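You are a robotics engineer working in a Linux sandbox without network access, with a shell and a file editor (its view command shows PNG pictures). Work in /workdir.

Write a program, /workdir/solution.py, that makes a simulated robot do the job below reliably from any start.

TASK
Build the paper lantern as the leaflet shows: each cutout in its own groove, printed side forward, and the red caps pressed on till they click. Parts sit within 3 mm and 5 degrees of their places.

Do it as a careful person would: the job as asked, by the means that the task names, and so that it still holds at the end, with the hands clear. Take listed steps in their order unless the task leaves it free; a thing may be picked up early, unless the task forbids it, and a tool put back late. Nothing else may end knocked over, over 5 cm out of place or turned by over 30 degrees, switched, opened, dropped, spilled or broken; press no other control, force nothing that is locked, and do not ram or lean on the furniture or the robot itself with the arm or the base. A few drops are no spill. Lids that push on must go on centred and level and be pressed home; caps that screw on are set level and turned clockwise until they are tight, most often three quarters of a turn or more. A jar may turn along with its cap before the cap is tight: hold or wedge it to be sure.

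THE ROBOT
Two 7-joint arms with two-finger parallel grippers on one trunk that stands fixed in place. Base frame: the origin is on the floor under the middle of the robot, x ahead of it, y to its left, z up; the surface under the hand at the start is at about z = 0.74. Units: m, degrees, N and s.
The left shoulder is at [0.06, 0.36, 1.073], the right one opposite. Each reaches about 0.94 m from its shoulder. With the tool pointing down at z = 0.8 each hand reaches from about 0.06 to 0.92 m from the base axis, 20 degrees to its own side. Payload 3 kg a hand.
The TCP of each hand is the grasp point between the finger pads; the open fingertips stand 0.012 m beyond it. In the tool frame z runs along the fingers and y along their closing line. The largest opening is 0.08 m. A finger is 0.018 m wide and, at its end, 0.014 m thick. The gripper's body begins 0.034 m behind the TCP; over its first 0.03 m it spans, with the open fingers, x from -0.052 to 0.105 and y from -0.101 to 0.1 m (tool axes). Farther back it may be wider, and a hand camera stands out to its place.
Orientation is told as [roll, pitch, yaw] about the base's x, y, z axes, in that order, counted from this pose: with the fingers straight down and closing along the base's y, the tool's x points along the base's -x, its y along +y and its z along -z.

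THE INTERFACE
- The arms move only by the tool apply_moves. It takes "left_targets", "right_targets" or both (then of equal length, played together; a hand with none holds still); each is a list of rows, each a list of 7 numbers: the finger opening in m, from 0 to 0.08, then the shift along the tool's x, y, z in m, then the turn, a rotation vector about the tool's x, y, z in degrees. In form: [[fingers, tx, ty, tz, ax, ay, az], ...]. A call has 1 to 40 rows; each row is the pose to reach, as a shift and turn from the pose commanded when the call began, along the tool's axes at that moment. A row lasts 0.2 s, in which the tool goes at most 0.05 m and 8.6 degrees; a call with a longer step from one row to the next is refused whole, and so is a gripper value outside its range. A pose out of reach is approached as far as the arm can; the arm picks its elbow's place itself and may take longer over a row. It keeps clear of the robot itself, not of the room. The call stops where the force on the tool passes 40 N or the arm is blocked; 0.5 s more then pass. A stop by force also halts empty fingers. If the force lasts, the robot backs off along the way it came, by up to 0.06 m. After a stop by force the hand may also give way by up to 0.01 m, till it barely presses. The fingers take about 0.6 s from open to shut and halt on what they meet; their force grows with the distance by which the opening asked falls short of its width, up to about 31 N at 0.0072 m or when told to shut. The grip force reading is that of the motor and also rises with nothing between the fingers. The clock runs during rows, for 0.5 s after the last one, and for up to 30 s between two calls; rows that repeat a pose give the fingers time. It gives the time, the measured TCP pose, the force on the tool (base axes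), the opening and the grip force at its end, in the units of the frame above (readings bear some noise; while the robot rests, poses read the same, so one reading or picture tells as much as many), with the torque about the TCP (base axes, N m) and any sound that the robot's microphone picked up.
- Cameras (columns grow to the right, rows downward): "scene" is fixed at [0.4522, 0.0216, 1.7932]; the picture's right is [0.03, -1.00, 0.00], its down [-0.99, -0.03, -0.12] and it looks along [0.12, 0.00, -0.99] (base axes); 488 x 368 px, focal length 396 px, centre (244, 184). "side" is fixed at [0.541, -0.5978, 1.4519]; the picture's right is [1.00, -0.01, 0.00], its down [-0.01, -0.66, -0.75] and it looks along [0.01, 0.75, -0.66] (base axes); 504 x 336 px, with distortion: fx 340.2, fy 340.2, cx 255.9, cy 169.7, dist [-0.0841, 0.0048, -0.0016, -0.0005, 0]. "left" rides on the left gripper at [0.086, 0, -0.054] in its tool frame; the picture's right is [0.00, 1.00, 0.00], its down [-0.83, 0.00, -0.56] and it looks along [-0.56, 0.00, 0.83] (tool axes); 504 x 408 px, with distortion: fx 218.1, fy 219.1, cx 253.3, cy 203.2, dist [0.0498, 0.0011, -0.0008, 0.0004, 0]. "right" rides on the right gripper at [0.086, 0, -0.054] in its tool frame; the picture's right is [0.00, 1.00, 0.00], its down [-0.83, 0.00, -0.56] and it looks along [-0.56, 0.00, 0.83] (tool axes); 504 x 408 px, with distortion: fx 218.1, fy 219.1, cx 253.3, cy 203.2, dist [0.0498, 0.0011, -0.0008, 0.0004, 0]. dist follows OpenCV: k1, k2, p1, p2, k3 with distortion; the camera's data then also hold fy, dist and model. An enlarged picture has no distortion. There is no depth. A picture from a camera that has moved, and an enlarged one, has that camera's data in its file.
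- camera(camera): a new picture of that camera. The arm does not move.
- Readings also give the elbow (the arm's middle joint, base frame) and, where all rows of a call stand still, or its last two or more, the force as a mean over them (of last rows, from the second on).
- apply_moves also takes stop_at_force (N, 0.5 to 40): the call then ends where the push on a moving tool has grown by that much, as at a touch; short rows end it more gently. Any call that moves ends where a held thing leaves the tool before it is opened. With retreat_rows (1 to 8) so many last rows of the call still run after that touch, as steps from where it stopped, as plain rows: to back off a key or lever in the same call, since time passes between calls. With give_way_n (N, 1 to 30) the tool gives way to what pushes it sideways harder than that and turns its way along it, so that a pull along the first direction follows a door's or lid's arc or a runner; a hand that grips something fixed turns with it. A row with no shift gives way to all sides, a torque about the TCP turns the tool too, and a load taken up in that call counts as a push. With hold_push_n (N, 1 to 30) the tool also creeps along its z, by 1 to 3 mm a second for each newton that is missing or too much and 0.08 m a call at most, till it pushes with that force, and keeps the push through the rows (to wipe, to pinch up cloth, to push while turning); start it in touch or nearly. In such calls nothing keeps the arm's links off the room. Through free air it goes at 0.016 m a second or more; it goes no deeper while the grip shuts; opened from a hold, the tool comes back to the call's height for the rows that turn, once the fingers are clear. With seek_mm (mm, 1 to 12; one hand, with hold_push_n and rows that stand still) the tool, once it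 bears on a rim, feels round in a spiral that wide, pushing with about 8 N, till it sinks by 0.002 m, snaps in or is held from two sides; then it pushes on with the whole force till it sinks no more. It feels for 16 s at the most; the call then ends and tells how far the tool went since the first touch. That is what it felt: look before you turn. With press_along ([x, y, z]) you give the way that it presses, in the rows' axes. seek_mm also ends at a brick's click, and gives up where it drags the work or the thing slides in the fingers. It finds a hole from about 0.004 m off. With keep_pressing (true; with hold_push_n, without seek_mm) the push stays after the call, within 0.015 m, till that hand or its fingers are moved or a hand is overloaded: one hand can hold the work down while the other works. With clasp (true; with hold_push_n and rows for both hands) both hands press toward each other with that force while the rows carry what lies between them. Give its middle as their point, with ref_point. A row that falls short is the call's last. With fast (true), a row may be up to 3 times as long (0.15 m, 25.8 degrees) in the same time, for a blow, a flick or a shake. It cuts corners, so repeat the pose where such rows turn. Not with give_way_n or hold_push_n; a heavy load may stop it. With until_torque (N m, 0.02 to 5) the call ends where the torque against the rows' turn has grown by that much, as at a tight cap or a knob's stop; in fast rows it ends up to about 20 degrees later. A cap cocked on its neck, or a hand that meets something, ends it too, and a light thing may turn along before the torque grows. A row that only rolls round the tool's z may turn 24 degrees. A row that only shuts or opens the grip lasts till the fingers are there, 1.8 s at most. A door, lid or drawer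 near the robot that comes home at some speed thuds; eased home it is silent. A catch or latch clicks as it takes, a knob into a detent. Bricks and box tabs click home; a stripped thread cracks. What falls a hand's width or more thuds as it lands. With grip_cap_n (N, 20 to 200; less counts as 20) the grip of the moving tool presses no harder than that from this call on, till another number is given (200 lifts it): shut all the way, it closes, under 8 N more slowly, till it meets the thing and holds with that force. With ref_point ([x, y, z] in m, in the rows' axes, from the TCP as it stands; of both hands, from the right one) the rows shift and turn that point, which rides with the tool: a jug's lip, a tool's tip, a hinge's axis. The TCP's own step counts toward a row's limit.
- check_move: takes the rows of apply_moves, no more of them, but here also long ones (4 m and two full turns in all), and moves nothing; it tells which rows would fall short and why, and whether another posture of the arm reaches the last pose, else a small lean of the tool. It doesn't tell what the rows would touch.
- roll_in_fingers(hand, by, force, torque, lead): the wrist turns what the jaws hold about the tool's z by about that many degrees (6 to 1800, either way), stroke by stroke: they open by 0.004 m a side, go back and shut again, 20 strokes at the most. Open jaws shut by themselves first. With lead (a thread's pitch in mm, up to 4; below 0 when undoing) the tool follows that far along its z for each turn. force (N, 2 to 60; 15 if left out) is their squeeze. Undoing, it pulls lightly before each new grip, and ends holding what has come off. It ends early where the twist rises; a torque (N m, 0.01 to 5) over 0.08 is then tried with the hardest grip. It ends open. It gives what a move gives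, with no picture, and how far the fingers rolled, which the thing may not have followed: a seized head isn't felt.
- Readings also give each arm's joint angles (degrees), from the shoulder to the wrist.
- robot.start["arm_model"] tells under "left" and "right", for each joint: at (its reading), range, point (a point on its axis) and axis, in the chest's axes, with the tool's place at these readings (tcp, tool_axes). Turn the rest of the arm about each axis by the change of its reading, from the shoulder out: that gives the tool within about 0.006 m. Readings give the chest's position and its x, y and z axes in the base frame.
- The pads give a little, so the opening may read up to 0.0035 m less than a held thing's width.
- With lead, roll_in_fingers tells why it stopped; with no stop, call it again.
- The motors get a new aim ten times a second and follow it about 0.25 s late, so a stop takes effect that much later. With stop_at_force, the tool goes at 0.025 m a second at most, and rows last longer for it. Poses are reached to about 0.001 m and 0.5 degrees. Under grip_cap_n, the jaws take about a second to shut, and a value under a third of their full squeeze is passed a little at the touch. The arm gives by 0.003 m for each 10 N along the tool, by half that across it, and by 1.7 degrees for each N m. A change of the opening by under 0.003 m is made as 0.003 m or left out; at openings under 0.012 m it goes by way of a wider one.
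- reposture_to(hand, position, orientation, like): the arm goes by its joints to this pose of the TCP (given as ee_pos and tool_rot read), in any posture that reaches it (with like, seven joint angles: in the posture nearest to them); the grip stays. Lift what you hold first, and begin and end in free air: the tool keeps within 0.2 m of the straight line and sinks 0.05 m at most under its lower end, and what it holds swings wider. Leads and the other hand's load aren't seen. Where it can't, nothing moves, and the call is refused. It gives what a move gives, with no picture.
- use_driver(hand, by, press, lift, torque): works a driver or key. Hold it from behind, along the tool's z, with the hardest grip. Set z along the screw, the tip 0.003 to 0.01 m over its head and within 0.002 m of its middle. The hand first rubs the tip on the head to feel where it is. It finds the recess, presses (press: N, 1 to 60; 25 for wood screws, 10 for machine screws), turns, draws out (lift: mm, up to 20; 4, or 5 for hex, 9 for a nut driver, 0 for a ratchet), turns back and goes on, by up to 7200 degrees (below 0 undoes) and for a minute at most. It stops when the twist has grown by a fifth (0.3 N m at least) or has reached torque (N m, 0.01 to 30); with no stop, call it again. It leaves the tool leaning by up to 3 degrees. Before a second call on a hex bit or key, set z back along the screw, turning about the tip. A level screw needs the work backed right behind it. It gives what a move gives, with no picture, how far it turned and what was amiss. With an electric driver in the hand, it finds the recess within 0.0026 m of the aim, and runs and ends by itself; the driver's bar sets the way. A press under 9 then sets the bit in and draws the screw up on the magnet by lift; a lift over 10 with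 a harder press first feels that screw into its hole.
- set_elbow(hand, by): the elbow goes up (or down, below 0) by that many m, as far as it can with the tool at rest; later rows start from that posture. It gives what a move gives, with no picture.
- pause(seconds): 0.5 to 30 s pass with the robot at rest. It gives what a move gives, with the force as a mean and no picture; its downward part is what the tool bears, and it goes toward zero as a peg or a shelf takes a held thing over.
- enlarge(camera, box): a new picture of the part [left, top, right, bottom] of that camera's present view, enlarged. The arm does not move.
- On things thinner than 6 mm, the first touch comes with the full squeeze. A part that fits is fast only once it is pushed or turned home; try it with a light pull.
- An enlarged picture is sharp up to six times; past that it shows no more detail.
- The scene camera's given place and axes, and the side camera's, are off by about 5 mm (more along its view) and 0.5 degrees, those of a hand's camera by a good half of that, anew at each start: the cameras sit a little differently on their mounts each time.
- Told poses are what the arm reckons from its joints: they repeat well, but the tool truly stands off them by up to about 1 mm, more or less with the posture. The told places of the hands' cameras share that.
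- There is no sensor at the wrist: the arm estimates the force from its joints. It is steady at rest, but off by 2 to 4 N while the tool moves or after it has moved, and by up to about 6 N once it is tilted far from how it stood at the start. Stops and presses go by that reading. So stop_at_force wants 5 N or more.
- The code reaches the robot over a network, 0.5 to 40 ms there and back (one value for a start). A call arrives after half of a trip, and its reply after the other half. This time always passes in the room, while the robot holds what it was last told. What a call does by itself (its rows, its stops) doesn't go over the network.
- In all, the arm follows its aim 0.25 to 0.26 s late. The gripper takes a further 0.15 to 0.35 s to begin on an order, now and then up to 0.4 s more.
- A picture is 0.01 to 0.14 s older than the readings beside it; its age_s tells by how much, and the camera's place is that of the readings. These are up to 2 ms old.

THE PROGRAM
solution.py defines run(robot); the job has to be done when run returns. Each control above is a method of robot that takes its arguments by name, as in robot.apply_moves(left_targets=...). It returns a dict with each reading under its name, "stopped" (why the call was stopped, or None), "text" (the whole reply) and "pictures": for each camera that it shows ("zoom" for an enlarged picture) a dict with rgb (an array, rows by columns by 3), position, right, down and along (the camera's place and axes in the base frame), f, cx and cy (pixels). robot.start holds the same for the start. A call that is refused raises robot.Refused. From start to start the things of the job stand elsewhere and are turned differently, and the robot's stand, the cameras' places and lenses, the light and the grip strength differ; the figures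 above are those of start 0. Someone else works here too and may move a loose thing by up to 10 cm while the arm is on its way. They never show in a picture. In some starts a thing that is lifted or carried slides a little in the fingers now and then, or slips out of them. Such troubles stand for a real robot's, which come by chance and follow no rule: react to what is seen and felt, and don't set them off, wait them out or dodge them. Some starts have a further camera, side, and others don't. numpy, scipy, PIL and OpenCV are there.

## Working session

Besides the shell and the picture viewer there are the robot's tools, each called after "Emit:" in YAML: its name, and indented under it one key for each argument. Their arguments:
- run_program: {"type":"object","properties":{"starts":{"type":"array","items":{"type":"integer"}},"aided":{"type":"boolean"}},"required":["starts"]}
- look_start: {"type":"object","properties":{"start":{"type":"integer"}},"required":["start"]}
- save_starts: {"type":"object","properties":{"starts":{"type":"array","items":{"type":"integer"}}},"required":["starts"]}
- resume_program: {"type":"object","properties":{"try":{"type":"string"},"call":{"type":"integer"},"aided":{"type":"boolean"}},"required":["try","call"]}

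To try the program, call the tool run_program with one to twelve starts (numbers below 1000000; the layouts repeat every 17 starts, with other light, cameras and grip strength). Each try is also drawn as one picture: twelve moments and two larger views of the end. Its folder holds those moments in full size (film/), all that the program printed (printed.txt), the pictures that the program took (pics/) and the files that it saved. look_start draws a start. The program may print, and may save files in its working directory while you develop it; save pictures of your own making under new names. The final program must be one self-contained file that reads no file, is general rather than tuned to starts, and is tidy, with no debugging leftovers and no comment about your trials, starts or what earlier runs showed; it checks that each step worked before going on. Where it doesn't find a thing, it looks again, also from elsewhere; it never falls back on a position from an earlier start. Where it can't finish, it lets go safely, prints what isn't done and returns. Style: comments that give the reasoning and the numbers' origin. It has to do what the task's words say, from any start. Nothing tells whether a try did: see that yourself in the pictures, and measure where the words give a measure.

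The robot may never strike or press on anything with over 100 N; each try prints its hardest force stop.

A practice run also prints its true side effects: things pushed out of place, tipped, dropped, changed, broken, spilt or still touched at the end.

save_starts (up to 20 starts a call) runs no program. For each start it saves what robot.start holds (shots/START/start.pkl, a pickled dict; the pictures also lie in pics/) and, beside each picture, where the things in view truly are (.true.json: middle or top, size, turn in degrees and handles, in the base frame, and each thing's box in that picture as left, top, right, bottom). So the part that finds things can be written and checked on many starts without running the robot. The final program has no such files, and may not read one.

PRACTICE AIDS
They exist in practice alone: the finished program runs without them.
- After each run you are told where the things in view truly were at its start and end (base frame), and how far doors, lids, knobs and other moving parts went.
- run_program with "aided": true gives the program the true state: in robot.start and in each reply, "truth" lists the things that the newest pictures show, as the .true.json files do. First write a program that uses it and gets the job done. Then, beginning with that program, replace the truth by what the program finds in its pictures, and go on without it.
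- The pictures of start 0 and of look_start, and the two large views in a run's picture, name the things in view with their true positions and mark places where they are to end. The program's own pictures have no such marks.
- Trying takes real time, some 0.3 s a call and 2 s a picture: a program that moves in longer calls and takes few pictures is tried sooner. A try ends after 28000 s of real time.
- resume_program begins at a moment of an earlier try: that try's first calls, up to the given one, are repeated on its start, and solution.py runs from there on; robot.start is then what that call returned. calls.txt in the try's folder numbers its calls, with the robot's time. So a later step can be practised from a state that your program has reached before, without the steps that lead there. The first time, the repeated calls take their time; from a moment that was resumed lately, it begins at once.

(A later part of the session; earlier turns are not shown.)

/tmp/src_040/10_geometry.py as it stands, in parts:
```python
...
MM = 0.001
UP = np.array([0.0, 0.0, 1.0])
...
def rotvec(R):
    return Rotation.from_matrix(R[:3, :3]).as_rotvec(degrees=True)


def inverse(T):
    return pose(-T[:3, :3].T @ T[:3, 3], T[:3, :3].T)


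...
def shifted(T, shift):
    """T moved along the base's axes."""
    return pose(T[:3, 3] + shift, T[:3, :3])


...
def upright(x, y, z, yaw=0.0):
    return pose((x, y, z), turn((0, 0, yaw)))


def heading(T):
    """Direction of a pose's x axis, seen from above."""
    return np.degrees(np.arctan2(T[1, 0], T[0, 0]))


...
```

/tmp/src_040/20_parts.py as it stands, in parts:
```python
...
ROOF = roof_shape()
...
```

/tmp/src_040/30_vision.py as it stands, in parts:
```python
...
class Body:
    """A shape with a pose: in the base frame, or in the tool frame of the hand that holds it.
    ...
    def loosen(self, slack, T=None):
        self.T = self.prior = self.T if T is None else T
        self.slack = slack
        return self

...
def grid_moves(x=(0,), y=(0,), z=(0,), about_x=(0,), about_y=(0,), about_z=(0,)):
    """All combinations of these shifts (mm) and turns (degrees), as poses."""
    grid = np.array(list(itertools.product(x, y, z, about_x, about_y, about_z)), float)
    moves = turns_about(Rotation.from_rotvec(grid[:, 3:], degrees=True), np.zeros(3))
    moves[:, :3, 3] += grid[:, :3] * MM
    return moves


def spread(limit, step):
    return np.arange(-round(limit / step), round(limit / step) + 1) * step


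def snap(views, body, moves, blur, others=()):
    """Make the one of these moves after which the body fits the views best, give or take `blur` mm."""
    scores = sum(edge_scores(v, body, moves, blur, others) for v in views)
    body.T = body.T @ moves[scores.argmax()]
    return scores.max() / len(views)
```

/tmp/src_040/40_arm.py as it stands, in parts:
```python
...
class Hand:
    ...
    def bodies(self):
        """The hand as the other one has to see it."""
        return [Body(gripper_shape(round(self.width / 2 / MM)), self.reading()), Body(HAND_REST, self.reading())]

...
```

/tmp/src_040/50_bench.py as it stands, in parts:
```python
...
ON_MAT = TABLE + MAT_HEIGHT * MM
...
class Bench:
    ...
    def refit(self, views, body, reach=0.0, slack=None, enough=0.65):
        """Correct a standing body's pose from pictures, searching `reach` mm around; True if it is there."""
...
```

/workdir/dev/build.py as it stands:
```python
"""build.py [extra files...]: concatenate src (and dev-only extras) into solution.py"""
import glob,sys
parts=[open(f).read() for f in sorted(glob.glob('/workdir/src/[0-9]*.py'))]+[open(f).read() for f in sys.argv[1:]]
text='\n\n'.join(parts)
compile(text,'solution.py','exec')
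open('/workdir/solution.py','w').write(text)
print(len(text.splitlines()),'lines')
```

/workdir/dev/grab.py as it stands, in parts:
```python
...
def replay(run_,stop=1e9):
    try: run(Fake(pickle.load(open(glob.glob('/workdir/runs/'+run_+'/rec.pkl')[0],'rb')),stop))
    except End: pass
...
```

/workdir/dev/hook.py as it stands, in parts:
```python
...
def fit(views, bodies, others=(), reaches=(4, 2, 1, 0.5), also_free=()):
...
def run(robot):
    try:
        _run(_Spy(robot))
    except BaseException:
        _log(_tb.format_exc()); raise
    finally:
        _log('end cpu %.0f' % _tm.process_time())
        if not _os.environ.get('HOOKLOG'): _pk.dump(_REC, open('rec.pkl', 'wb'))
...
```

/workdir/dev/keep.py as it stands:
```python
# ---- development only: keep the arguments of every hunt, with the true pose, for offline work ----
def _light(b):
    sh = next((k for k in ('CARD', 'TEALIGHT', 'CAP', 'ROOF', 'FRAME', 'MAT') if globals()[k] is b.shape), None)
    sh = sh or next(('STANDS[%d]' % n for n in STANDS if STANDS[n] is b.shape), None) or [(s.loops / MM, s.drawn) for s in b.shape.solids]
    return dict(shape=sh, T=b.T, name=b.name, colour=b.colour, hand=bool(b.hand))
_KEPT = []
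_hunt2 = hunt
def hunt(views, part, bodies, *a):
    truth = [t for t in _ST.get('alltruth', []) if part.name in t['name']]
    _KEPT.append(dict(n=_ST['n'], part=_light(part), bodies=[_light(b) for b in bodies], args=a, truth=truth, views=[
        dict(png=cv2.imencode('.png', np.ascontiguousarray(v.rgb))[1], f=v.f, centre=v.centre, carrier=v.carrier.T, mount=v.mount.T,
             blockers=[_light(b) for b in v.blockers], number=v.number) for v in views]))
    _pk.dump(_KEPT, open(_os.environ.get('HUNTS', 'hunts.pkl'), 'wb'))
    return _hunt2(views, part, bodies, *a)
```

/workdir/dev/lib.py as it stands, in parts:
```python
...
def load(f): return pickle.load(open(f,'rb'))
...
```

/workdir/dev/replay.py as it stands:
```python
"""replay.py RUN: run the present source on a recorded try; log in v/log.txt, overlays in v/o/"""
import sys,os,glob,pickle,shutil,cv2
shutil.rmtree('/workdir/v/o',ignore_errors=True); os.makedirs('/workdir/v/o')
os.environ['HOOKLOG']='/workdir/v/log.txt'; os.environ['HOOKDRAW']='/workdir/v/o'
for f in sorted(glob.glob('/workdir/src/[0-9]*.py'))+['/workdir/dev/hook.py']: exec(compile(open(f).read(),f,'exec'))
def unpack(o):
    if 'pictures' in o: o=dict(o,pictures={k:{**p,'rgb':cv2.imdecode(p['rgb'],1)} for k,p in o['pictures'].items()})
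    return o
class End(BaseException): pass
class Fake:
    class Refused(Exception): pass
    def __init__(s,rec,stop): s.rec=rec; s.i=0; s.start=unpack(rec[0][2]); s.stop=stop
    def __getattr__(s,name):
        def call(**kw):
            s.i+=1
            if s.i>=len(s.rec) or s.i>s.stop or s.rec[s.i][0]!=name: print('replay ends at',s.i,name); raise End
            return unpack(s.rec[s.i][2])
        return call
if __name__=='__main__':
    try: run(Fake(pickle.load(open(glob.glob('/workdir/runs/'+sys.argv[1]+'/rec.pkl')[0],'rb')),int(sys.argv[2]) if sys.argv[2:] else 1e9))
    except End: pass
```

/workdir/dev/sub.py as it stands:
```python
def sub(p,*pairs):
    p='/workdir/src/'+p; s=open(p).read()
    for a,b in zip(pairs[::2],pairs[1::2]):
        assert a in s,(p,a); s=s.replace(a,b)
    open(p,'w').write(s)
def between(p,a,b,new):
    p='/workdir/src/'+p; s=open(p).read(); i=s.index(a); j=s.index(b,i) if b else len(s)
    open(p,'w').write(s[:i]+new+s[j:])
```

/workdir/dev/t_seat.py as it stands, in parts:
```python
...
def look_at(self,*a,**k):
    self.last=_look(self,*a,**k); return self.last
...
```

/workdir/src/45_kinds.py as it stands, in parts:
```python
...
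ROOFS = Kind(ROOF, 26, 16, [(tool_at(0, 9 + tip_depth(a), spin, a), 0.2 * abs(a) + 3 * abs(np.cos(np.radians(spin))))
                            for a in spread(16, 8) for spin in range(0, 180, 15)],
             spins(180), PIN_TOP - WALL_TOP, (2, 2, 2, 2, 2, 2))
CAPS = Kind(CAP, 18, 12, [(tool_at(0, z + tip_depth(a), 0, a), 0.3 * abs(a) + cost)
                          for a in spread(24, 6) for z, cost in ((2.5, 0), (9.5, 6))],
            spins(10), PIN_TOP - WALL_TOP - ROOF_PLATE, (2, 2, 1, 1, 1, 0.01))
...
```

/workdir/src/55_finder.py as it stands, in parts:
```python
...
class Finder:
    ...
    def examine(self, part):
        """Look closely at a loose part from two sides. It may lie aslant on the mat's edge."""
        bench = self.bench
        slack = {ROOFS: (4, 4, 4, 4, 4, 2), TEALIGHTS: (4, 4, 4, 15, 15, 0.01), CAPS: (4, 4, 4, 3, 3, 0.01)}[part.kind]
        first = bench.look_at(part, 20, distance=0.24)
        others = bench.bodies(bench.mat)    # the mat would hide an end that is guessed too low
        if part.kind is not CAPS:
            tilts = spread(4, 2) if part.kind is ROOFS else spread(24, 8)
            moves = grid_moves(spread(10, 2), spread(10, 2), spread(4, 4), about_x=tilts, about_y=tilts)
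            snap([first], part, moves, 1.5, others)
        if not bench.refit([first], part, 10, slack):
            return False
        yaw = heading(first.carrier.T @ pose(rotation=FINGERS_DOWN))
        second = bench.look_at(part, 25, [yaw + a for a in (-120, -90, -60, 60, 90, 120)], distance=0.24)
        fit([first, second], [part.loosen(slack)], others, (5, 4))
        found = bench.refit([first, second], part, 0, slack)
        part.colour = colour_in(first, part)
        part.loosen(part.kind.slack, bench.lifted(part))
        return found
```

```bash
cd /workdir && cat > dev/t_roof.py <<'E'
"""t_roof.py RUN...: dump the state at the first roof examine, for offline trials"""
import sys,os,glob,pickle
sys.argv,runs=sys.argv[:1],sys.argv[1:]
src=open('/workdir/dev/replay.py').read().split("if __name__")[0]
exec(src)
def ex(self,part):
    bench=self.bench
    first=bench.look_at(part,20,distance=0.24)
    T0=part.T.copy(); others=bench.bodies(bench.mat)
    def show(tag): 
        t=Body(ROOF,part.T,(4,4,4,4,4,2),name='roof'); ok=bench.refit([first],t,10,(4,4,4,4,4,2))
        print('  ',tag,np.round(part.T[:3,3]*1000,1),round(heading(part.T),1),np.round(rotvec(inverse(upright(0,0,0,heading(part.T)))@part.T),1),'->',round(t.support,2),t.seen,np.round(t.T[:3,3]*1000,1),round(heading(t.T),1))
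    show('start')
    tl=spread(4,2)
    part.T=T0; snap([first],part,grid_moves(spread(10,2),spread(10,2),spread(4,4),about_x=tl,about_y=tl),1.5,others); show('now')
    part.T=shifted(T0,UP*(ON_MAT-4*MM-T0[2,3])); T1=part.T
    snap([first],part,grid_moves(spread(10,2),spread(10,2),spread(4,4),about_x=tl,about_y=tl),1.5,others); show('mid')
    part.T=T1
    for b in (2.5,1.2):
        snap([first],part,grid_moves(spread(10,2),spread(10,2),about_z=spread(3,1)),b,others)
        snap([first],part,grid_moves(spread(4,2),spread(4,2),spread(4,2),about_x=tl,about_y=tl),b,others)
    show('twice')
    part.T=T1
    snap([first],part,grid_moves(spread(10,2),spread(10,2),spread(4,4),about_x=tl,about_y=tl),1.5,others)
    fit([first],[part.loosen((4,4,4,4,4,2))],others,(6,4,3)); show('mid+fit')
    raise End
Finder.examine=ex
for r in runs:
    print(r)
    try: run(Fake(pickle.load(open(glob.glob('/workdir/runs/'+r+'/rec.pkl')[0],'rb')),1e9))
    except End: pass
E
python dev/t_roof.py 039_start9 040_start128 040_start129 040_start124 040_start126 040_start133 2>&1 | cut -c1-160
```

```text
039_start9
   start [502. 376. 740.] 108.0 [0. 0. 0.] -> 0.0 0.0 [503.  376.7 744.4] 105.5
   now [505.8 377.2 740. ] 108.1 [-4.  -4.  -0.1] -> 0.0 0.0 [505.8 377.2 740. ] 108.1
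   mid [505.8 377.2 740. ] 108.1 [-4.  -4.  -0.1] -> 0.0 0.0 [505.8 377.2 740. ] 108.1
   twice [503.8 376.5 744. ] 106.0 [-6. -0.  0.] -> 0.0 0.0 [503.  376.7 744.3] 105.5
   mid+fit [504.9 377.6 739. ] 107.1 [-5.2 -3.1 -0.1] -> 0.0 0.0 [504.9 377.6 739. ] 107.1
040_start128
   start [502. 378. 740.] 104.0 [0. 0. 0.] -> 0.0 0.0 [502.9 377.9 744.5] 105.6
   now [502. 378. 744.] 103.9 [-4.   4.   0.1] -> 0.0 0.0 [502.9 377.9 744.4] 105.7
   mid [502. 378. 744.] 103.9 [-4.   4.   0.1] -> 0.0 0.0 [502.9 377.9 744.4] 105.7
   twice [502. 378. 746.] 106.0 [-2.  0. -0.] -> 0.0 0.0 [502.9 377.9 744.4] 105.7
   mid+fit [503.  377.9 744.2] 105.6 [-3.4  1.   0. ] -> 0.0 0.0 [502.9 377.9 744.4] 105.7
040_start129
   start [566. 348. 740.] 28.0 [0. 0. 0.] -> 0.0 0.0 [566. 348. 740.] 28.0
   now [561.9 334.5 736. ] 28.1 [-4.  -4.  -0.1] -> 0.0 0.0 [561.9 334.5 736. ] 28.1
   mid [561.9 334.5 740. ] 28.1 [-4.  -4.  -0.1] -> 0.0 0.0 [561.9 334.5 740. ] 28.1
   twice [553.3 310.5 736. ] 22.5 [-7.8 -8.2 -0.6] -> 0.0 0.0 [553.3 310.5 736. ] 22.5
   mid+fit [561.9 334.5 740. ] 28.1 [-4.  -4.  -0.1] -> 0.0 0.0 [561.9 334.5 740. ] 28.1
040_start124
   start [510. 230. 740.] 164.0 [0. 0. 0.] -> 0.0 0.0 [510.6 230.1 742.3] 163.3
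   now [510. 230. 744.] 164.0 [0. 4. 0.] -> 0.0 0.0 [510.7 230.2 745.1] 163.3
   mid [510. 230. 744.] 164.0 [0. 4. 0.] -> 0.0 0.0 [510.7 230.2 745.1] 163.3
   twice [510. 230. 744.] 163.0 [ 0.  4. -0.] -> 0.0 0.0 [510.7 230.2 745.1] 163.3
   mid+fit [510.7 230.2 745. ] 163.3 [-0.8  3.7  0. ] -> 0.0 0.0 [510.7 230.2 745.1] 163.3
040_start126
   start [550. 320. 748.] 144.0 [0. 0. 0.] -> 0.0 0.0 [549.  320.  746.2] 145.9
   now [547.2 319.6 744. ] 144.0 [ 0. -4.  0.] -> 0.0 0.0 [549.  320.  746.2] 145.9
   mid [547.2 319.6 744. ] 144.0 [ 0. -4.  0.] -> 0.0 0.0 [549.  320.  746.2] 145.9
   twice [550.  319.9 746. ] 146.0 [-2.  0. -0.] -> 0.0 0.0 [549.  320.  746.2] 145.9
   mid+fit [547.8 319.2 741.7] 144.8 [ 0.6 -3.7  0. ] -> 0.0 0.0 [549.  320.  746.2] 145.9
040_start133
   start [518. 302. 740.] 8.0 [0. 0. 0.] -> 0.0 0.0 [519.2 303.  742.2] 5.4
   now [520.3 300.3 744. ] 8.1 [-2.  -4.  -0.1] -> 0.0 0.0 [519.2 303.1 745.2] 5.5
   mid [520.3 300.3 744. ] 8.1 [-2.  -4.  -0.1] -> 0.0 0.0 [519.2 303.1 745.2] 5.5
   twice [519.9 302.3 744. ] 5.1 [-2.  -4.  -0.1] -> 0.0 0.0 [519.2 303.1 745.2] 5.5
   mid+fit [519.2 303.1 745.1] 5.5 [-0.4 -4.2 -0. ] -> 0.0 0.0 [519.2 303.1 745.2] 5.5
```

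```bash
cd /workdir && python - <<'E'
exec(open('dev/sub.py').read())
sub('55_finder.py',
'''        if part.kind is not CAPS:
            tilts = spread(4, 2) if part.kind is ROOFS else spread(24, 8)
            moves = grid_moves(spread(10, 2), spread(10, 2), spread(4, 4), about_x=tilts, about_y=tilts)
            snap([first], part, moves, 1.5, others)
''','''        if part.kind is ROOFS:
            snap([first], part, grid_moves(spread(10, 2), spread(10, 2), about_z=spread(3, 1)), 2.5, others)
        if part.kind is not CAPS:
            tilts = spread(4, 2) if part.kind is ROOFS else spread(24, 8)
            moves = grid_moves(spread(10, 2), spread(10, 2), spread(4, 4), about_x=tilts, about_y=tilts)
            snap([first], part, moves, 1.5, others)
''')
E
for r in 039_start9 033_start111 040_start128 040_start124 040_start125 040_start127 040_start132 040_start133 041_start5 040_start126 034_start112 034_start115 037_start8 040_start130 040_start134 040_start135; do python dev/replay.py $r 40 >/dev/null; echo -n "$r "; grep -E "fit \[[0-9, ]+\] (roof)" v/log.txt | awk '{for(i=1;i<=NF;i++) if($i ~ /^(roof|tealight|stand)$/) printf "%s:%s ",substr($i,1,2),$(i+1)} END{print $(NF-5),$(NF-4),$(NF-3),$(NF-2),$NF}'; done
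```

```text
039_start9 ro:0.75/399 ro:0.77/859 ro:0.87/797 [502.9 376.8 744.1] 105.5 3.8
033_start111 ro:0.90/404 ro:0.78/856 ro:0.89/807 [502.7 376.5 744.4] 105.7 3.8
040_start128 ro:0.90/402 ro:0.84/876 ro:0.92/802 [503.0 377.8 743.8] 105.7 3.9
040_start124 ro:0.90/435 ro:0.77/987 ro:0.88/949 [510.6 229.9 745.1] 163.3 3.8
040_start125 ro:0.94/523 ro:0.77/984 ro:0.93/953 [556.3 315.8 744.6] 9.4 3.6
040_start127 ro:0.88/420 ro:0.77/940 ro:0.88/913 [508.0 362.2 745.0] 165.0 3.7
040_start132 ro:0.93/434 ro:0.75/935 ro:0.89/899 [564.9 348.3 745.2] 136.3 3.9
040_start133 ro:0.95/508 ro:0.79/969 ro:0.92/941 [518.9 303.5 744.9] 5.5 4.3
041_start5 ro:0.91/433 ro:0.73/986 ro:0.83/947 [509.7 229.7 745.3] 163.2 3.8
040_start126 ro:0.95/349 ro:0.84/810 ro:0.96/704 [548.9 320.5 746.6] 145.8 0.3
034_start112 ro:0.95/508 ro:0.82/995 ro:0.93/950 [567.1 348.9 745.0] 26.0 3.8
034_start115 ro:0.95/421 ro:0.75/927 ro:0.91/888 [563.2 349.0 745.2] 136.2 3.8
037_start8 ro:0.84/410 ro:0.73/940 ro:0.84/908 [509.5 363.5 744.7] 164.9 3.8
040_start130 ro:0.91/395 ro:0.78/947 ro:0.92/811 [559.7 459.5 745.7] 14.6 0.3
040_start134 ro:0.95/460 ro:0.77/999 ro:0.96/847 [546.6 389.7 746.1] 63.8 0.2
040_start135 ro:0.94/354 ro:0.85/846 ro:0.93/723 [546.8 342.4 746.3] 118.2 0.1
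```

```bash
cd /workdir && cat dev/cfg.py dev/slip.py && python dev/build.py dev/hook.py dev/keep.py dev/cfg.py dev/slip.py && python -c "import ast;ast.parse(open('solution.py').read())"
```

```text
SEED = 21
STEPS = ('tealight', 'roof', 'cap') + CARD_ORDER
DROPS = STEPS[:3] + CARD_ORDER[1:]
LATE = (0.1, 1.0)
INSERT, LIFT = 0.25, 0.25
# ---- development only: let parts fall on their way, and see whether the program recovers ----
_SL = dict(due=None, rng=None, late=False)
_play3 = Hand.play
def _slip(self, poses, **o):
    if self.held and _SL['due'] is not None and bool(o) == _SL['late'] and gap(self.T, poses[-1])[0] > 0.05:
        if _SL['due'] == 0:
            _SL['due'] = None
            i = int(_SL['rng'].integers(max(1, len(poses) // 4), len(poses) + 1) if _SL['first'] else _SL['rng'].integers(max(2, len(poses) * LATE[0]), max(3, len(poses) * LATE[1])))
            poses = (poses + poses[-1:] * 3)[:i + 3]; back = inverse(self.T)
            rows = [[0.0 if j < len(poses) - 3 else self.held_width + 0.012, *map(float, (back @ T)[:3, 3]), *map(float, rotvec(back @ T))] for j, T in enumerate(poses)]
            self.robot.apply_moves(**{self.side + '_targets': rows})
            self.reply = self.robot.apply_moves(**{self.side + '_targets': [[0.0] * 7]})
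            self.T = self.reading(); self.reply['text'] += ' left the tool'
            _log('DROPPED', self.held.name, 'row', i)
            _ST['alltruth'] = self.robot.camera(camera='scene').get('truth', []); t = [t for t in _ST['alltruth'] if self.held.name in t['name']]
            _log('   truth', [(t['name'], t['centre'], t['yaw'], t['tilt']) for t in t])
            self.check_load()
        _SL['due'] -= 1
    return _play3(self, poses, **o)
Hand.play = _slip
_install = Builder.install
def _inst(self, name, seats):
    if _SL['rng'] is None:
        s = self.bench.left.robot.start
        _SL['rng'] = np.random.default_rng(int(s['pictures']['left']['rgb'].sum()) + SEED)
    if name not in STEPS: return
    r = _SL['rng'].random(); _SL['late'] = r < INSERT
    _SL['due'] = int(r > INSERT + LIFT) if name in DROPS else None; _SL['first'] = _SL['due'] == 0
    try:
        _install(self, name, seats); _log('INSTALLED', name)
    except Trouble as t:
        _log('GAVE UP', name); print('GAVE UP', name)
        for h in self.bench.hands:
            if h.held: self.set_down(h)
Builder.install = _inst
2454 lines
```

Emit:
run_program:
  starts: [0,1,2,4,5,7]
  aided: true

```text
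start 0: the program ran to its end; ended at 1974 s after 1174 calls; force stops 2, the hardest at 40 N; side effects: lantern stand1 tipped; picture: runs/042_start0/film.png
truly, at the start (base frame, m): lantern frame middle [0.642, 0.12, 0.815], turned -90.0 degrees; gate cutout middle [0.735, -0.1, 0.806], turned -90.0 degrees; fir cutout middle [0.695, 0.34, 0.806], turned -90.0 degrees; village cutout middle [0.775, -0.1, 0.806], turned -90.0 degrees; forest cutout middle [0.775, 0.34, 0.806], turned -90.0 degrees; mountain cutout middle [0.695, -0.1, 0.806], turned -90.0 degrees; star cutout middle [0.737, 0.34, 0.806], turned -90.0 degrees; diffuser sheet middle [0.815, 0.34, 0.806], turned -90.0 degrees; roof frame middle [0.534, 0.344, 0.763], turned 159.0 degrees; battery tealight middle [0.537, -0.193, 0.767], turned -117.0 degrees; battery tealight middle [0.6, -0.16, 0.767], turned 60.0 degrees; pin cap middle [0.549, -0.063, 0.758], turned -24.0 degrees; pin cap middle [0.699, -0.225, 0.758], turned 92.0 degrees; card stand middle [0.735, -0.1, 0.764], turned -90.0 degrees; project board middle [0.69, 0.12, 0.744], turned -90.0 degrees; card stand middle [0.755, 0.34, 0.764], turned -90.0 degrees
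truly, at the end (base frame, m): lantern frame middle [0.646, 0.121, 0.815], turned -90.0 degrees; gate cutout middle [0.658, -0.116, 0.823], turned -177.0 degrees; fir cutout middle [0.587, 0.122, 0.814], turned -90.0 degrees; village cutout middle [0.693, -0.053, 0.837], turned -91.0 degrees; forest cutout middle [0.617, 0.121, 0.814], turned -90.0 degrees; mountain cutout middle [0.631, 0.121, 0.814], turned -90.0 degrees; star cutout middle [0.647, 0.121, 0.814], turned -90.0 degrees; diffuser sheet middle [0.662, 0.12, 0.814], turned -90.0 degrees; roof frame middle [0.617, 0.121, 0.882], turned -90.0 degrees; battery tealight middle [0.705, 0.163, 0.781], turned -99.0 degrees; battery tealight middle [0.705, 0.078, 0.781], turned 3.0 degrees; pin cap middle [0.617, 0.204, 0.883], turned -14.0 degrees; pin cap middle [0.617, 0.038, 0.883], turned 129.0 degrees; napkin middle [0.393, -0.619, 0.761], its own corners [[0.403, -0.575, 0.74], [0.446, -0.665, 0.747], [0.327, -0.732, 0.74], [0.28, -0.566, 0.74]], 35% lying open
A setback: the tealight slipped out of the fingers.
A setback: the tealight slipped out of the fingers.
A setback: the tealight slipped out of the fingers.
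A setback: the tealight slipped out of the fingers.
A setback: the star slipped out of the fingers.
A setback: the mountain slipped out of the fingers.
A setback: the forest slipped out of the fingers.
A setback: the forest slipped out of the fingers.
A setback: the village slipped out of the fingers.
A setback: something is in the way above the village.
A setback: something is in the way above the village.
A setback: something is in the way above the village.
A setback: something is in the way above the village.
A setback: something is in the way above the village.
A setback: something is in the way above the village.
A setback: something is in the way above the village.
A setback: something is in the way above the village.
A setback: something is in the way above the village.
A setback: something is in the way above the village.
A setback: something is in the way above the village.
A setback: something is in the way above the village.
A setback: something is in the way above the village.
GAVE UP village
A setback: the fir slipped out of the fingers.
A setback: the stand isn't where it was.
A setback: the stand can't be found.
A setback: the stand can't be found.
A setback: the stand can't be found.
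GAVE UP gate
A setback: the roof slipped out of the fingers.
A setback: the cap slipped out of the fingers.
A setback: the cap didn't click.
A setback: the cap didn't click.
A setback: the cap didn't click.
A setback: the cap didn't click.
A setback: the cap didn't click.
A setback: the cap didn't click.
A setback: the cap didn't click.
A setback: the cap didn't click.
A setback: the cap didn't click.
A setback: the cap didn't click.
A setback: the cap didn't click.
A setback: the cap didn't click.
A setback: the cap didn't click.
GAVE UP cap
A setback: the cap slipped out of the fingers.
A setback: the cap didn't click.
A setback: the cap didn't click.
A setback: the cap didn't click.
A setback: the cap didn't click.
A setback: the cap didn't click.
A setback: the cap didn't click.
A setback: the cap didn't click.
A setback: the cap didn't click.
A setback: the cap didn't click.
A setback: the cap didn't click.
A setback: the cap didn't click.
A setback: the cap didn't click.
A setback: the cap didn't click.
GAVE UP cap
The lantern is built.

start 1: the program ran to its end; ended at 3610 s after 1476 calls; force stops 1, the hardest at 42 N; side effects: lantern cap1 on the floor; lantern teal is still touched; lantern teal does not stay where it was left; picture: runs/042_start1/film.png
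truly, at the start (base frame, m): lantern frame middle [0.595, 0.012, 0.815], turned -17.0 degrees; gate cutout middle [0.73, -0.2, 0.806], turned -90.0 degrees; fir cutout middle [0.691, 0.24, 0.806], turned -90.0 degrees; village cutout middle [0.77, -0.2, 0.806], turned -90.0 degrees; forest cutout middle [0.771, 0.24, 0.806], turned -90.0 degrees; mountain cutout middle [0.69, -0.2, 0.806], turned -90.0 degrees; star cutout middle [0.733, 0.24, 0.806], turned -90.0 degrees; diffuser sheet middle [0.811, 0.239, 0.806], turned -90.0 degrees; roof frame middle [0.543, 0.32, 0.763], turned -88.0 degrees; battery tealight middle [0.532, -0.236, 0.767], turned -143.0 degrees; battery tealight middle [0.527, -0.322, 0.767], turned 3.0 degrees; pin cap middle [0.6, -0.265, 0.758], turned -164.0 degrees; pin cap middle [0.648, -0.261, 0.758], turned -103.0 degrees; card stand middle [0.751, 0.24, 0.764], turned -90.0 degrees; card stand middle [0.73, -0.2, 0.764], turned -90.0 degrees; project board middle [0.685, 0.02, 0.744], turned -90.0 degrees
truly, at the end (base frame, m): lantern frame middle [0.61, -0.004, 0.815], turned -31.0 degrees; gate cutout middle [0.727, -0.202, 0.806], turned -90.0 degrees; fir cutout middle [0.745, -0.065, 0.799], turned -28.0 degrees; village cutout middle [0.769, -0.201, 0.807], turned -90.0 degrees; forest cutout middle [0.348, 0.429, 1.039], turned -4.0 degrees; mountain cutout middle [0.604, -0.016, 0.814], turned -30.0 degrees; star cutout middle [0.61, -0.003, 0.814], turned -31.0 degrees; diffuser sheet middle [0.619, 0.01, 0.814], turned -31.0 degrees; roof frame middle [0.543, 0.32, 0.763], turned -88.0 degrees; battery tealight middle [0.783, -0.446, 0.759], turned -125.0 degrees; battery tealight middle [0.677, 0.026, 0.781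], turned 48.0 degrees; pin cap middle [0.6, -0.265, 0.758], turned -164.0 degrees; pin cap middle [-0.32, -0.906, 0.009], turned -36.0 degrees
back: the star slipped out of the fingers.
A setback: the mountain slipped out of the fingers.
A setback: something is in the way above the forest's place.
A setback: something is in the way above the forest's place.
A setback: something is in the way above the forest's place.
A setback: something is in the way above the forest's place.
A setback: something is in the way above the forest's place.
A setback: something is in the way above the forest's place.
A setback: something is in the way above the forest's place.
A setback: something is in the way above the forest's place.
A setback: something is in the way above the forest's place.
A setback: something is in the way above the forest's place.
A setback: the forest slipped out of the fingers.
A setback: the forest can't be found.
A setback: the left hand was stopped on its way.
A setback: the forest can't be found.
GAVE UP forest
A setback: neither hand can get hold of the village.
A setback: neither hand can get hold of the village.
A setback: neither hand can get hold of the village.
GAVE UP village
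A setback: neither hand can get hold of the fir.
A setback: neither hand can get hold of the fir.
A setback: neither hand can get hold of the fir.
GAVE UP fir
A setback: neither hand can get hold of the gate.
A setback: neither hand can get hold of the gate.
A setback: neither hand can get hold of the gate.
GAVE UP gate
A setback: something is in the way above the roof.
A setback: something is in the way above the roof.
A setback: something is in the way above the roof.
A setback: something is in the way above the roof.
A setback: something is in the way above the roof.
A setback: something is in the way above the roof.
A setback: something is in the way above the roof.
A setback: something is in the way above the roof.
A setback: something is in the way above the roof.
A setback: something is in the way above the roof.
A setback: something is in the way above the roof.
A setback: something is in the way above the roof.
A setback: something is in the way above the roof.
A setback: something is in the way above the roof.
GAVE UP roof
A setback: the fingers missed the cap.
A setback: the cap slipped out of the fingers.
A setback: the cap can't be found.
A setback: the cap can't be found.
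A setback: the cap can't be found.
GAVE UP cap
A setback: the fingers missed the cap.
A setback: the cap can't be found.
A setback: the cap can't be found.
A setback: the cap can't be found.
GAVE UP cap
The lantern is built.

start 2: the program ran to its end; ended at 3076 s after 1340 calls; force stops 0; side effects: none; picture: runs/042_start2/film.png
truly, at the start (base frame, m): lantern frame middle [0.543, 0.064, 0.815], turned 92.0 degrees; gate cutout middle [0.735, -0.2, 0.806], turned -90.0 degrees; fir cutout middle [0.695, 0.24, 0.806], turned -90.0 degrees; village cutout middle [0.775, -0.2, 0.806], turned -90.0 degrees; forest cutout middle [0.775, 0.24, 0.806], turned -90.0 degrees; mountain cutout middle [0.695, -0.2, 0.806], turned -90.0 degrees; star cutout middle [0.737, 0.24, 0.806], turned -90.0 degrees; diffuser sheet middle [0.815, 0.24, 0.806], turned -90.0 degrees; roof frame middle [0.532, 0.287, 0.763], turned -3.0 degrees; battery tealight middle [0.41, -0.123, 0.759], turned -51.0 degrees; battery tealight middle [0.395, -0.23, 0.759], turned 116.0 degrees; pin cap middle [0.578, -0.151, 0.758], turned 81.0 degrees; pin cap middle [0.659, -0.327, 0.758], turned -2.0 degrees; card stand middle [0.755, 0.24, 0.764], turned -90.0 degrees; card stand middle [0.735, -0.2, 0.764], turned -90.0 degrees; project board middle [0.69, 0.02, 0.744], turned -90.0 degrees
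truly, at the end (base frame, m): lantern frame middle [0.543, 0.064, 0.815], turned 92.0 degrees; gate cutout middle [0.67, -0.15, 0.806], turned 47.0 degrees; fir cutout middle [0.695, 0.24, 0.806], turned -90.0 degrees; village cutout middle [0.477, 0.33, 0.751], turned 62.0 degrees; forest cutout middle [0.572, 0.065, 0.814], turned 92.0 degrees; mountain cutout middle [0.558, 0.064, 0.814], turned 92.0 degrees; star cutout middle [0.542, 0.064, 0.814], turned 92.0 degrees; diffuser sheet middle [0.527, 0.064, 0.814], turned 92.0 degrees; roof frame middle [0.53, 0.289, 0.763], turned -3.0 degrees; battery tealight middle [0.485, 0.021, 0.781], turned 95.0 degrees; battery tealight middle [0.483, 0.104, 0.781], turned 127.0 degrees; pin cap middle [0.54, -0.039, 0.757], turned 116.0 degrees; pin cap middle [0.575, -0.018, 0.883], turned -169.0 degrees
 made out in the fingers.
A setback: the village can't be made out in the fingers.
A setback: the village can't be made out in the fingers.
A setback: the village can't be made out in the fingers.
A setback: the village can't be made out in the fingers.
A setback: the village can't be made out in the fingers.
A setback: the village can't be made out in the fingers.
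A setback: the village can't be made out in the fingers.
A setback: the village can't be made out in the fingers.
A setback: the village can't be made out in the fingers.
A setback: the village can't be made out in the fingers.
A setback: the village can't be made out in the fingers.
GAVE UP village
A setback: neither hand can get hold of the fir.
A setback: neither hand can get hold of the fir.
A setback: neither hand can get hold of the fir.
GAVE UP fir
A setback: neither hand can get hold of the gate.
A setback: neither hand can get hold of the gate.
A setback: neither hand can get hold of the gate.
GAVE UP gate
A setback: the roof had to be set down to be taken anew.
A setback: the roof slipped out of the fingers.
A setback: something is in the way above the roof.
A setback: the roof had to be set down to be taken anew.
A setback: the roof had to be set down to be taken anew.
A setback: the roof had to be set down to be taken anew.
A setback: the roof had to be set down to be taken anew.
A setback: the roof had to be set down to be taken anew.
A setback: the roof had to be set down to be taken anew.
A setback: the roof had to be set down to be taken anew.
A setback: the roof had to be set down to be taken anew.
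A setback: the roof had to be set down to be taken anew.
A setback: the roof had to be set down to be taken anew.
A setback: the roof had to be set down to be taken anew.
GAVE UP roof
A setback: the cap slipped out of the fingers.
A setback: the cap isn't where it was.
A setback: the cap isn't where it was.
A setback: the cap isn't where it was.
A setback: the cap isn't where it was.
A setback: the cap isn't where it was.
A setback: the cap isn't where it was.
A setback: the cap isn't where it was.
A setback: the cap isn't where it was.
A setback: the cap isn't where it was.
A setback: the cap isn't where it was.
A setback: the cap isn't where it was.
A setback: the cap isn't where it was.
A setback: the cap isn't where it was.
GAVE UP cap
A setback: the fingers missed the cap.
A setback: the cap slipped out of the fingers.
A setback: the cap isn't where it was.
The lantern is built.

start 4: the program ran to its end; ended at 3073 s after 1391 calls; force stops 0; side effects: none; picture: runs/042_start4/film.png
truly, at the start (base frame, m): lantern frame middle [0.677, 0.064, 0.815], turned -112.0 degrees; gate cutout middle [0.785, -0.15, 0.806], turned -90.0 degrees; fir cutout middle [0.745, 0.29, 0.806], turned -90.0 degrees; village cutout middle [0.825, -0.15, 0.806], turned -90.0 degrees; forest cutout middle [0.825, 0.29, 0.806], turned -90.0 degrees; mountain cutout middle [0.745, -0.15, 0.806], turned -90.0 degrees; star cutout middle [0.787, 0.29, 0.806], turned -90.0 degrees; diffuser sheet middle [0.865, 0.29, 0.806], turned -90.0 degrees; roof frame middle [0.606, 0.298, 0.763], turned -99.0 degrees; battery tealight middle [0.567, -0.146, 0.764], turned -126.0 degrees; battery tealight middle [0.649, -0.259, 0.767], turned 94.0 degrees; pin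 cap middle [0.595, -0.096, 0.758], turned -115.0 degrees; pin cap middle [0.867, -0.229, 0.758], turned -80.0 degrees; project board middle [0.74, 0.07, 0.744], turned -90.0 degrees; card stand middle [0.805, 0.29, 0.764], turned -90.0 degrees; card stand middle [0.785, -0.15, 0.764], turned -90.0 degrees
truly, at the end (base frame, m): lantern frame middle [0.677, 0.058, 0.815], turned -116.0 degrees; gate cutout middle [0.632, 0.075, 0.886], turned -124.0 degrees; fir cutout middle [0.624, 0.083, 0.814], turned -116.0 degrees; village cutout middle [0.638, 0.078, 0.814], turned -116.0 degrees; forest cutout middle [0.652, 0.071, 0.814], turned -116.0 degrees; mountain cutout middle [0.665, 0.064, 0.814], turned -116.0 degrees; star cutout middle [0.678, 0.057, 0.814], turned -116.0 degrees; diffuser sheet middle [0.692, 0.051, 0.814], turned -116.0 degrees; roof frame middle [0.608, 0.297, 0.763], turned -100.0 degrees; battery tealight middle [0.749, 0.069, 0.781], turned -86.0 degrees; battery tealight middle [0.711, -0.007, 0.781], turned -1.0 degrees; pin cap middle [0.666, -0.16, 0.757], turned 24.0 degrees; pin cap middle [0.866, -0.228, 0.758], turned -80.0 degrees; napkin middle [0.443, -0.669, 0.761], its own corners [[0.454, -0.624, 0.74], [0.497, -0.715, 0.747], [0.377, -0.782, 0.74], [0.33, -0.616, 0.74]], 35% lying open
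an't be found.
A setback: the gate can't be found.
GAVE UP gate
A setback: the roof had to be set down to be taken anew.
A setback: the roof slipped out of the fingers.
A setback: the roof had to be set down to be taken anew.
A setback: the roof had to be set down to be taken anew.
A setback: the roof had to be set down to be taken anew.
A setback: the roof had to be set down to be taken anew.
A setback: the roof had to be set down to be taken anew.
A setback: the roof had to be set down to be taken anew.
A setback: the roof had to be set down to be taken anew.
A setback: the roof had to be set down to be taken anew.
A setback: the roof had to be set down to be taken anew.
A setback: the roof had to be set down to be taken anew.
A setback: the roof had to be set down to be taken anew.
A setback: the roof had to be set down to be taken anew.
GAVE UP roof
A setback: the cap slipped out of the fingers.
A setback: the cap can't be made out in the fingers.
A setback: the cap had to be set down to be taken anew.
A setback: the cap can't be made out in the fingers.
A setback: the cap had to be set down to be taken anew.
A setback: something is in the way above the cap's place.
A setback: something is in the way above the cap's place.
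A setback: something is in the way above the cap's place.
A setback: something is in the way above the cap's place.
A setback: something is in the way above the cap's place.
A setback: something is in the way above the cap's place.
A setback: something is in the way above the cap's place.
A setback: something is in the way above the cap's place.
A setback: something is in the way above the cap's place.
GAVE UP cap
A setback: the cap slipped out of the fingers.
A setback: something is in the way above the cap's place.
A setback: something is in the way above the cap's place.
A setback: something is in the way above the cap's place.
A setback: something is in the way above the cap's place.
A setback: something is in the way above the cap's place.
A setback: something is in the way above the cap's place.
A setback: something is in the way above the cap's place.
A setback: something is in the way above the cap's place.
A setback: something is in the way above the cap's place.
A setback: something is in the way above the cap's place.
A setback: something is in the way above the cap's place.
A setback: something is in the way above the cap's place.
A setback: something is in the way above the cap's place.
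GAVE UP cap
The lantern is built.

start 5: the program ran to its end; ended at 4118 s after 1613 calls; force stops 0; side effects: none; picture: runs/042_start5/film.png
truly, at the start (base frame, m): lantern frame middle [0.593, 0.017, 0.815], turned 162.0 degrees; gate cutout middle [0.735, -0.2, 0.806], turned -90.0 degrees; fir cutout middle [0.695, 0.24, 0.806], turned -90.0 degrees; village cutout middle [0.775, -0.2, 0.806], turned -90.0 degrees; forest cutout middle [0.775, 0.24, 0.806], turned -90.0 degrees; mountain cutout middle [0.695, -0.2, 0.806], turned -90.0 degrees; star cutout middle [0.737, 0.24, 0.806], turned -90.0 degrees; diffuser sheet middle [0.815, 0.24, 0.806], turned -90.0 degrees; roof frame middle [0.509, 0.23, 0.762], turned -17.0 degrees; battery tealight middle [0.52, -0.26, 0.765], turned 8.0 degrees; battery tealight middle [0.532, -0.144, 0.767], turned 101.0 degrees; pin cap middle [0.531, -0.308, 0.758], turned -2.0 degrees; pin cap middle [0.653, -0.158, 0.758], turned -112.0 degrees; card stand middle [0.755, 0.24, 0.764], turned -90.0 degrees; card stand middle [0.735, -0.2, 0.764], turned -90.0 degrees; project board middle [0.69, 0.02, 0.744], turned -90.0 degrees
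truly, at the end (base frame, m): lantern frame middle [0.593, 0.018, 0.815], turned 161.0 degrees; gate cutout middle [0.521, -0.151, 0.748], turned 121.0 degrees; fir cutout middle [0.694, 0.241, 0.806], turned -90.0 degrees; village cutout middle [0.642, -0.087, 0.827], turned 114.0 degrees; forest cutout middle [0.774, 0.24, 0.806], turned -90.0 degrees; mountain cutout middle [0.371, 0.076, 0.741], turned 168.0 degrees; star cutout middle [0.591, 0.016, 0.814], turned 161.0 degrees; diffuser sheet middle [0.589, 0.003, 0.814], turned 161.0 degrees; roof frame middle [0.509, 0.231, 0.762], turned -16.0 degrees; battery tealight middle [0.534, -0.026, 0.781], turned -44.0 degrees; battery tealight middle [0.467, 0.372, 0.754], turned -30.0 degrees; pin cap middle [0.52, 0.058, 0.877], turned 19.0 degrees; pin cap middle [0.667, -0.155, 0.758], turned -117.0 degrees
A setback: the tealight slipped out of the fingers.
A setback: neither hand can get hold of the tealight.
A setback: neither hand can get hold of the tealight.
A setback: neither hand can get hold of the tealight.
GAVE UP tealight
A setback: the star slipped out of the fingers.
A setback: the mountain slipped out of the fingers.
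A setback: the mountain can't be found.
A setback: the mountain can't be found.
A setback: the mountain can't be found.
GAVE UP mountain
A setback: neither hand can get hold of the forest.
A setback: neither hand can get hold of the forest.
A setback: neither hand can get hold of the forest.
GAVE UP forest
A setback: neither hand can get hold of the village.
A setback: neither hand can get hold of the village.
A setback: neither hand can get hold of the village.
GAVE UP village
A setback: neither hand can get hold of the fir.
A setback: neither hand can get hold of the fir.
A setback: neither hand can get hold of the fir.
GAVE UP fir
A setback: neither hand can get hold of the gate.
A setback: neither hand can get hold of the gate.
A setback: neither hand can get hold of the gate.
GAVE UP gate
A setback: the roof had to be set down to be taken anew.
A setback: the roof slipped out of the fingers.
A setback: the roof had to be set down to be taken anew.
A setback: the roof had to be set down to be taken anew.
A setback: the roof had to be set down to be taken anew.
A setback: the roof had to be set down to be taken anew.
A setback: the roof had to be set down to be taken anew.
A setback: the roof had to be set down to be taken anew.
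A setback: the roof had to be set down to be taken anew.
A setback: the roof had to be set down to be taken anew.
A setback: the roof had to be set down to be taken anew.
A setback: the roof had to be set down to be taken anew.
A setback: the roof had to be set down to be taken anew.
A setback: the roof had to be set down to be taken anew.
GAVE UP roof
A setback: the cap slipped out of the fingers.
A setback: the cap isn't where it was.
A setback: the cap can't be found.
A setback: the cap can't be found.
A setback: the cap can't be found.
GAVE UP cap
A setback: the cap isn't where it was.
A setback: the cap can't be found.
A setback: the cap can't be found.
A setback: the cap can't be found.
GAVE UP cap
The lantern is built.

start 7: the program ran to its end; ended at 1769 s after 867 calls; force stops 0; side effects: none; picture: runs/042_start7/film.png
truly, at the start (base frame, m): lantern frame middle [0.568, 0.041, 0.815], turned 13.0 degrees; gate cutout middle [0.735, -0.2, 0.806], turned -90.0 degrees; fir cutout middle [0.695, 0.24, 0.806], turned -90.0 degrees; village cutout middle [0.775, -0.2, 0.806], turned -90.0 degrees; forest cutout middle [0.775, 0.24, 0.806], turned -90.0 degrees; mountain cutout middle [0.695, -0.2, 0.806], turned -90.0 degrees; star cutout middle [0.737, 0.24, 0.806], turned -90.0 degrees; diffuser sheet middle [0.815, 0.24, 0.806], turned -90.0 degrees; roof frame middle [0.55, 0.32, 0.763], turned -34.0 degrees; battery tealight middle [0.596, -0.211, 0.767], turned 110.0 degrees; battery tealight middle [0.516, -0.196, 0.764], turned -102.0 degrees; pin cap middle [0.611, -0.317, 0.758], turned 144.0 degrees; pin cap middle [0.654, -0.26, 0.758], turned -129.0 degrees; card stand middle [0.735, -0.2, 0.764], turned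 -90.0 degrees; card stand middle [0.755, 0.24, 0.764], turned -90.0 degrees; project board middle [0.69, 0.02, 0.744], turned -90.0 degrees
truly, at the end (base frame, m): lantern frame middle [0.568, 0.041, 0.815], turned 13.0 degrees; gate cutout middle [0.584, -0.031, 0.814], turned 13.0 degrees; fir cutout middle [0.581, -0.016, 0.814], turned 13.0 degrees; village cutout middle [0.577, -0.002, 0.814], turned 13.0 degrees; forest cutout middle [0.575, 0.013, 0.814], turned 13.0 degrees; mountain cutout middle [0.572, 0.028, 0.814], turned 13.0 degrees; star cutout middle [0.567, 0.042, 0.814], turned 13.0 degrees; diffuser sheet middle [0.563, 0.057, 0.814], turned 13.0 degrees; roof frame middle [0.573, 0.013, 0.882], turned 13.0 degrees; battery tealight middle [0.595, 0.109, 0.781], turned 52.0 degrees; battery tealight middle [0.514, 0.09, 0.781], turned 54.0 degrees; pin cap middle [0.493, -0.005, 0.883], turned 179.0 degrees; pin cap middle [0.156, -0.044, 0.055], turned 87.0 degrees
A setback: the tealight slipped out of the fingers.
A setback: the tealight slipped out of the fingers.
A setback: the tealight slipped out of the fingers.
A setback: the star slipped out of the fingers.
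A setback: the mountain slipped out of the fingers.
A setback: the mountain slipped out of the fingers.
A setback: the forest slipped out of the fingers.
A setback: the village slipped out of the fingers.
A setback: the fir slipped out of the fingers.
A setback: the gate slipped out of the fingers.
A setback: the cap slipped out of the fingers.
A setback: the cap slipped out of the fingers.
A setback: the cap can't be found.
A setback: the cap can't be found.
A setback: the cap isn't where it was.
A setback: the cap can't be found.
GAVE UP cap
The lantern is built.
```

```bash
cd /workdir; for s in 0 1 2 4 5 7; do echo "== $s"; grep -E "DROPPED|   truth|INSTALLED|GAVE UP" runs/042_start$s/log.txt | awk '{ if ($3=="DROPPED") printf "%s@%s ",$4,$1; else if ($3=="truth") {$1=$2=$3=""; printf "%s ", substr($0,4,110)} else if ($3=="INSTALLED") print "OK",$1; else print "GAVEUP",$1}' | grep -v "^OK" | sed "s/'//g; s/ cutout//g; s/battery //g; s/np.float64//g" | cut -c1-170 | head -9; done
```

```text
== 0
tealight@63 [(tealight, [0.537, -0.193, 0.767], -117.0, 0), (tealight, [0.6, -0.16, 0.767], 60.0, 0)] OK 98
tealight@107 [(tealight, [0.701, 0.162, 0.781], -99.0, 0), (tealight, [0.601, -0.161, 0.767], 60.0, 0)] OK 167
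star@198 [(star, [0.643, 0.119, 0.814], -90.0, 0)] OK 206
mountain@216 [(mountain, [0.565, -0.038, 0.749], -18.0, 90)] OK 285
forest@294 [(forest, [0.775, 0.34, 0.806], -90.0, 0)] OK 350
village@361 [(village, [0.691, -0.055, 0.837], -90.0, 44)] GAVEUP 669
fir@692 [(fir, [0.583, 0.12, 0.814], -90.0, 0)] OK 700
GAVEUP 883
roof@892 [(roof frame, [0.534, 0.344, 0.763], 159.0, 0)] OK 928
== 1
tealight@68 [(tealight, [0.653, 0.055, 0.782], -98.0, 0), (tealight, [0.527, -0.322, 0.767], 3.0, 0)] OK 247
GAVEUP 275
star@337 [(star, [0.713, 0.202, 0.808], -99.0, 87)] OK 402
mountain@419 [(mountain, [0.591, -0.002, 0.814], -17.0, 0)] OK 427
forest@511 [(forest, [0.595, -0.022, 0.905], -17.0, 28)] GAVEUP 666
GAVEUP 691
GAVEUP 778
GAVEUP 802
GAVEUP 1015
== 2
tealight@65 [(tealight, [0.49, 0.022, 0.78], 105.0, 91), (tealight, [0.395, -0.23, 0.759], 116.0, 0)] OK 110
tealight@121 [(tealight, [0.566, -0.049, 0.766], 101.0, 91), (tealight, [0.483, 0.104, 0.781], 127.0, 0 OK 229
star@263 [(star, [0.701, 0.042, 0.756], -106.0, 96)] OK 335
mountain@377 [(mountain, [0.558, 0.064, 0.814], 92.0, 0)] OK 385
forest@404 [(forest, [0.572, 0.064, 0.814], 92.0, 0)] OK 412
village@431 [(village, [0.588, 0.066, 0.92], 91.0, 12)] GAVEUP 550
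GAVEUP 580
GAVEUP 606
roof@642 [(roof frame, [0.528, 0.287, 0.763], -3.0, 5)] GAVEUP 992
== 4
tealight@68 [(tealight, [0.511, -0.199, 0.759], -78.0, 0), (tealight, [0.649, -0.259, 0.767], 94.0, 0) OK 105
tealight@117 [(tealight, [0.748, 0.08, 0.781], -83.0, 0), (tealight, [0.687, -0.144, 0.766], -1.0, 91)] OK 224
star@255 [(star, [0.684, 0.076, 0.883], -107.0, 40)] OK 304
mountain@315 [(mountain, [0.662, 0.065, 0.898], -112.0, 6)] OK 355
forest@365 [(forest, [0.824, 0.291, 0.806], -90.0, 0)] OK 400
village@411 [(village, [0.65, 0.075, 0.894], -112.0, 24)] OK 451
fir@469 [(fir, [0.622, 0.086, 0.814], -112.0, 0)] OK 477
gate@488 [(gate, [0.634, 0.074, 0.886], -117.0, 36)] GAVEUP 776
roof@811 [(roof frame, [0.607, 0.298, 0.763], -99.0, 0)] GAVEUP 1124
== 5
tealight@70 [(tealight, [0.52, -0.26, 0.765], 8.0, 23), (tealight, [0.535, -0.025, 0.782], 90.0, 2)] OK 141
GAVEUP 171
star@202 [(star, [0.731, 0.241, 0.806], -90.0, 4)] OK 238
mountain@264 [(mountain, [0.598, 0.035, 0.923], 162.0, 3)] GAVEUP 516
GAVEUP 540
GAVEUP 590
GAVEUP 618
GAVEUP 670
roof@708 [(roof frame, [0.507, 0.23, 0.762], -17.0, 4)] GAVEUP 1058
== 7
tealight@65 [(tealight, [0.584, -0.203, 0.762], -141.0, 133), (tealight, [0.516, -0.196, 0.764], -102. OK 116
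tealight@159 [(tealight, [0.478, -0.191, 0.759], -96.0, 0), (tealight, [0.514, 0.09, 0.781], 54.0, 0)] OK 195
star@228 [(star, [0.654, 0.137, 0.801], -29.0, 64)] OK 312
mountain@322 [(mountain, [0.635, -0.045, 0.803], -31.0, 30)] OK 390
forest@400 [(forest, [0.775, 0.239, 0.806], -90.0, 0)] OK 436
village@446 [(village, [0.577, -0.002, 0.814], 13.0, 0)] OK 454
fir@464 [(fir, [0.695, 0.242, 0.806], -90.0, 0)] OK 500
gate@510 [(gate, [0.648, -0.196, 0.766], -44.0, 90)] OK 586
cap@618 [(pin cap, [0.611, -0.317, 0.758], 144.0, 0), (pin cap, [0.628, -0.211, 0.757], -151.0, 90)] OK 654
```

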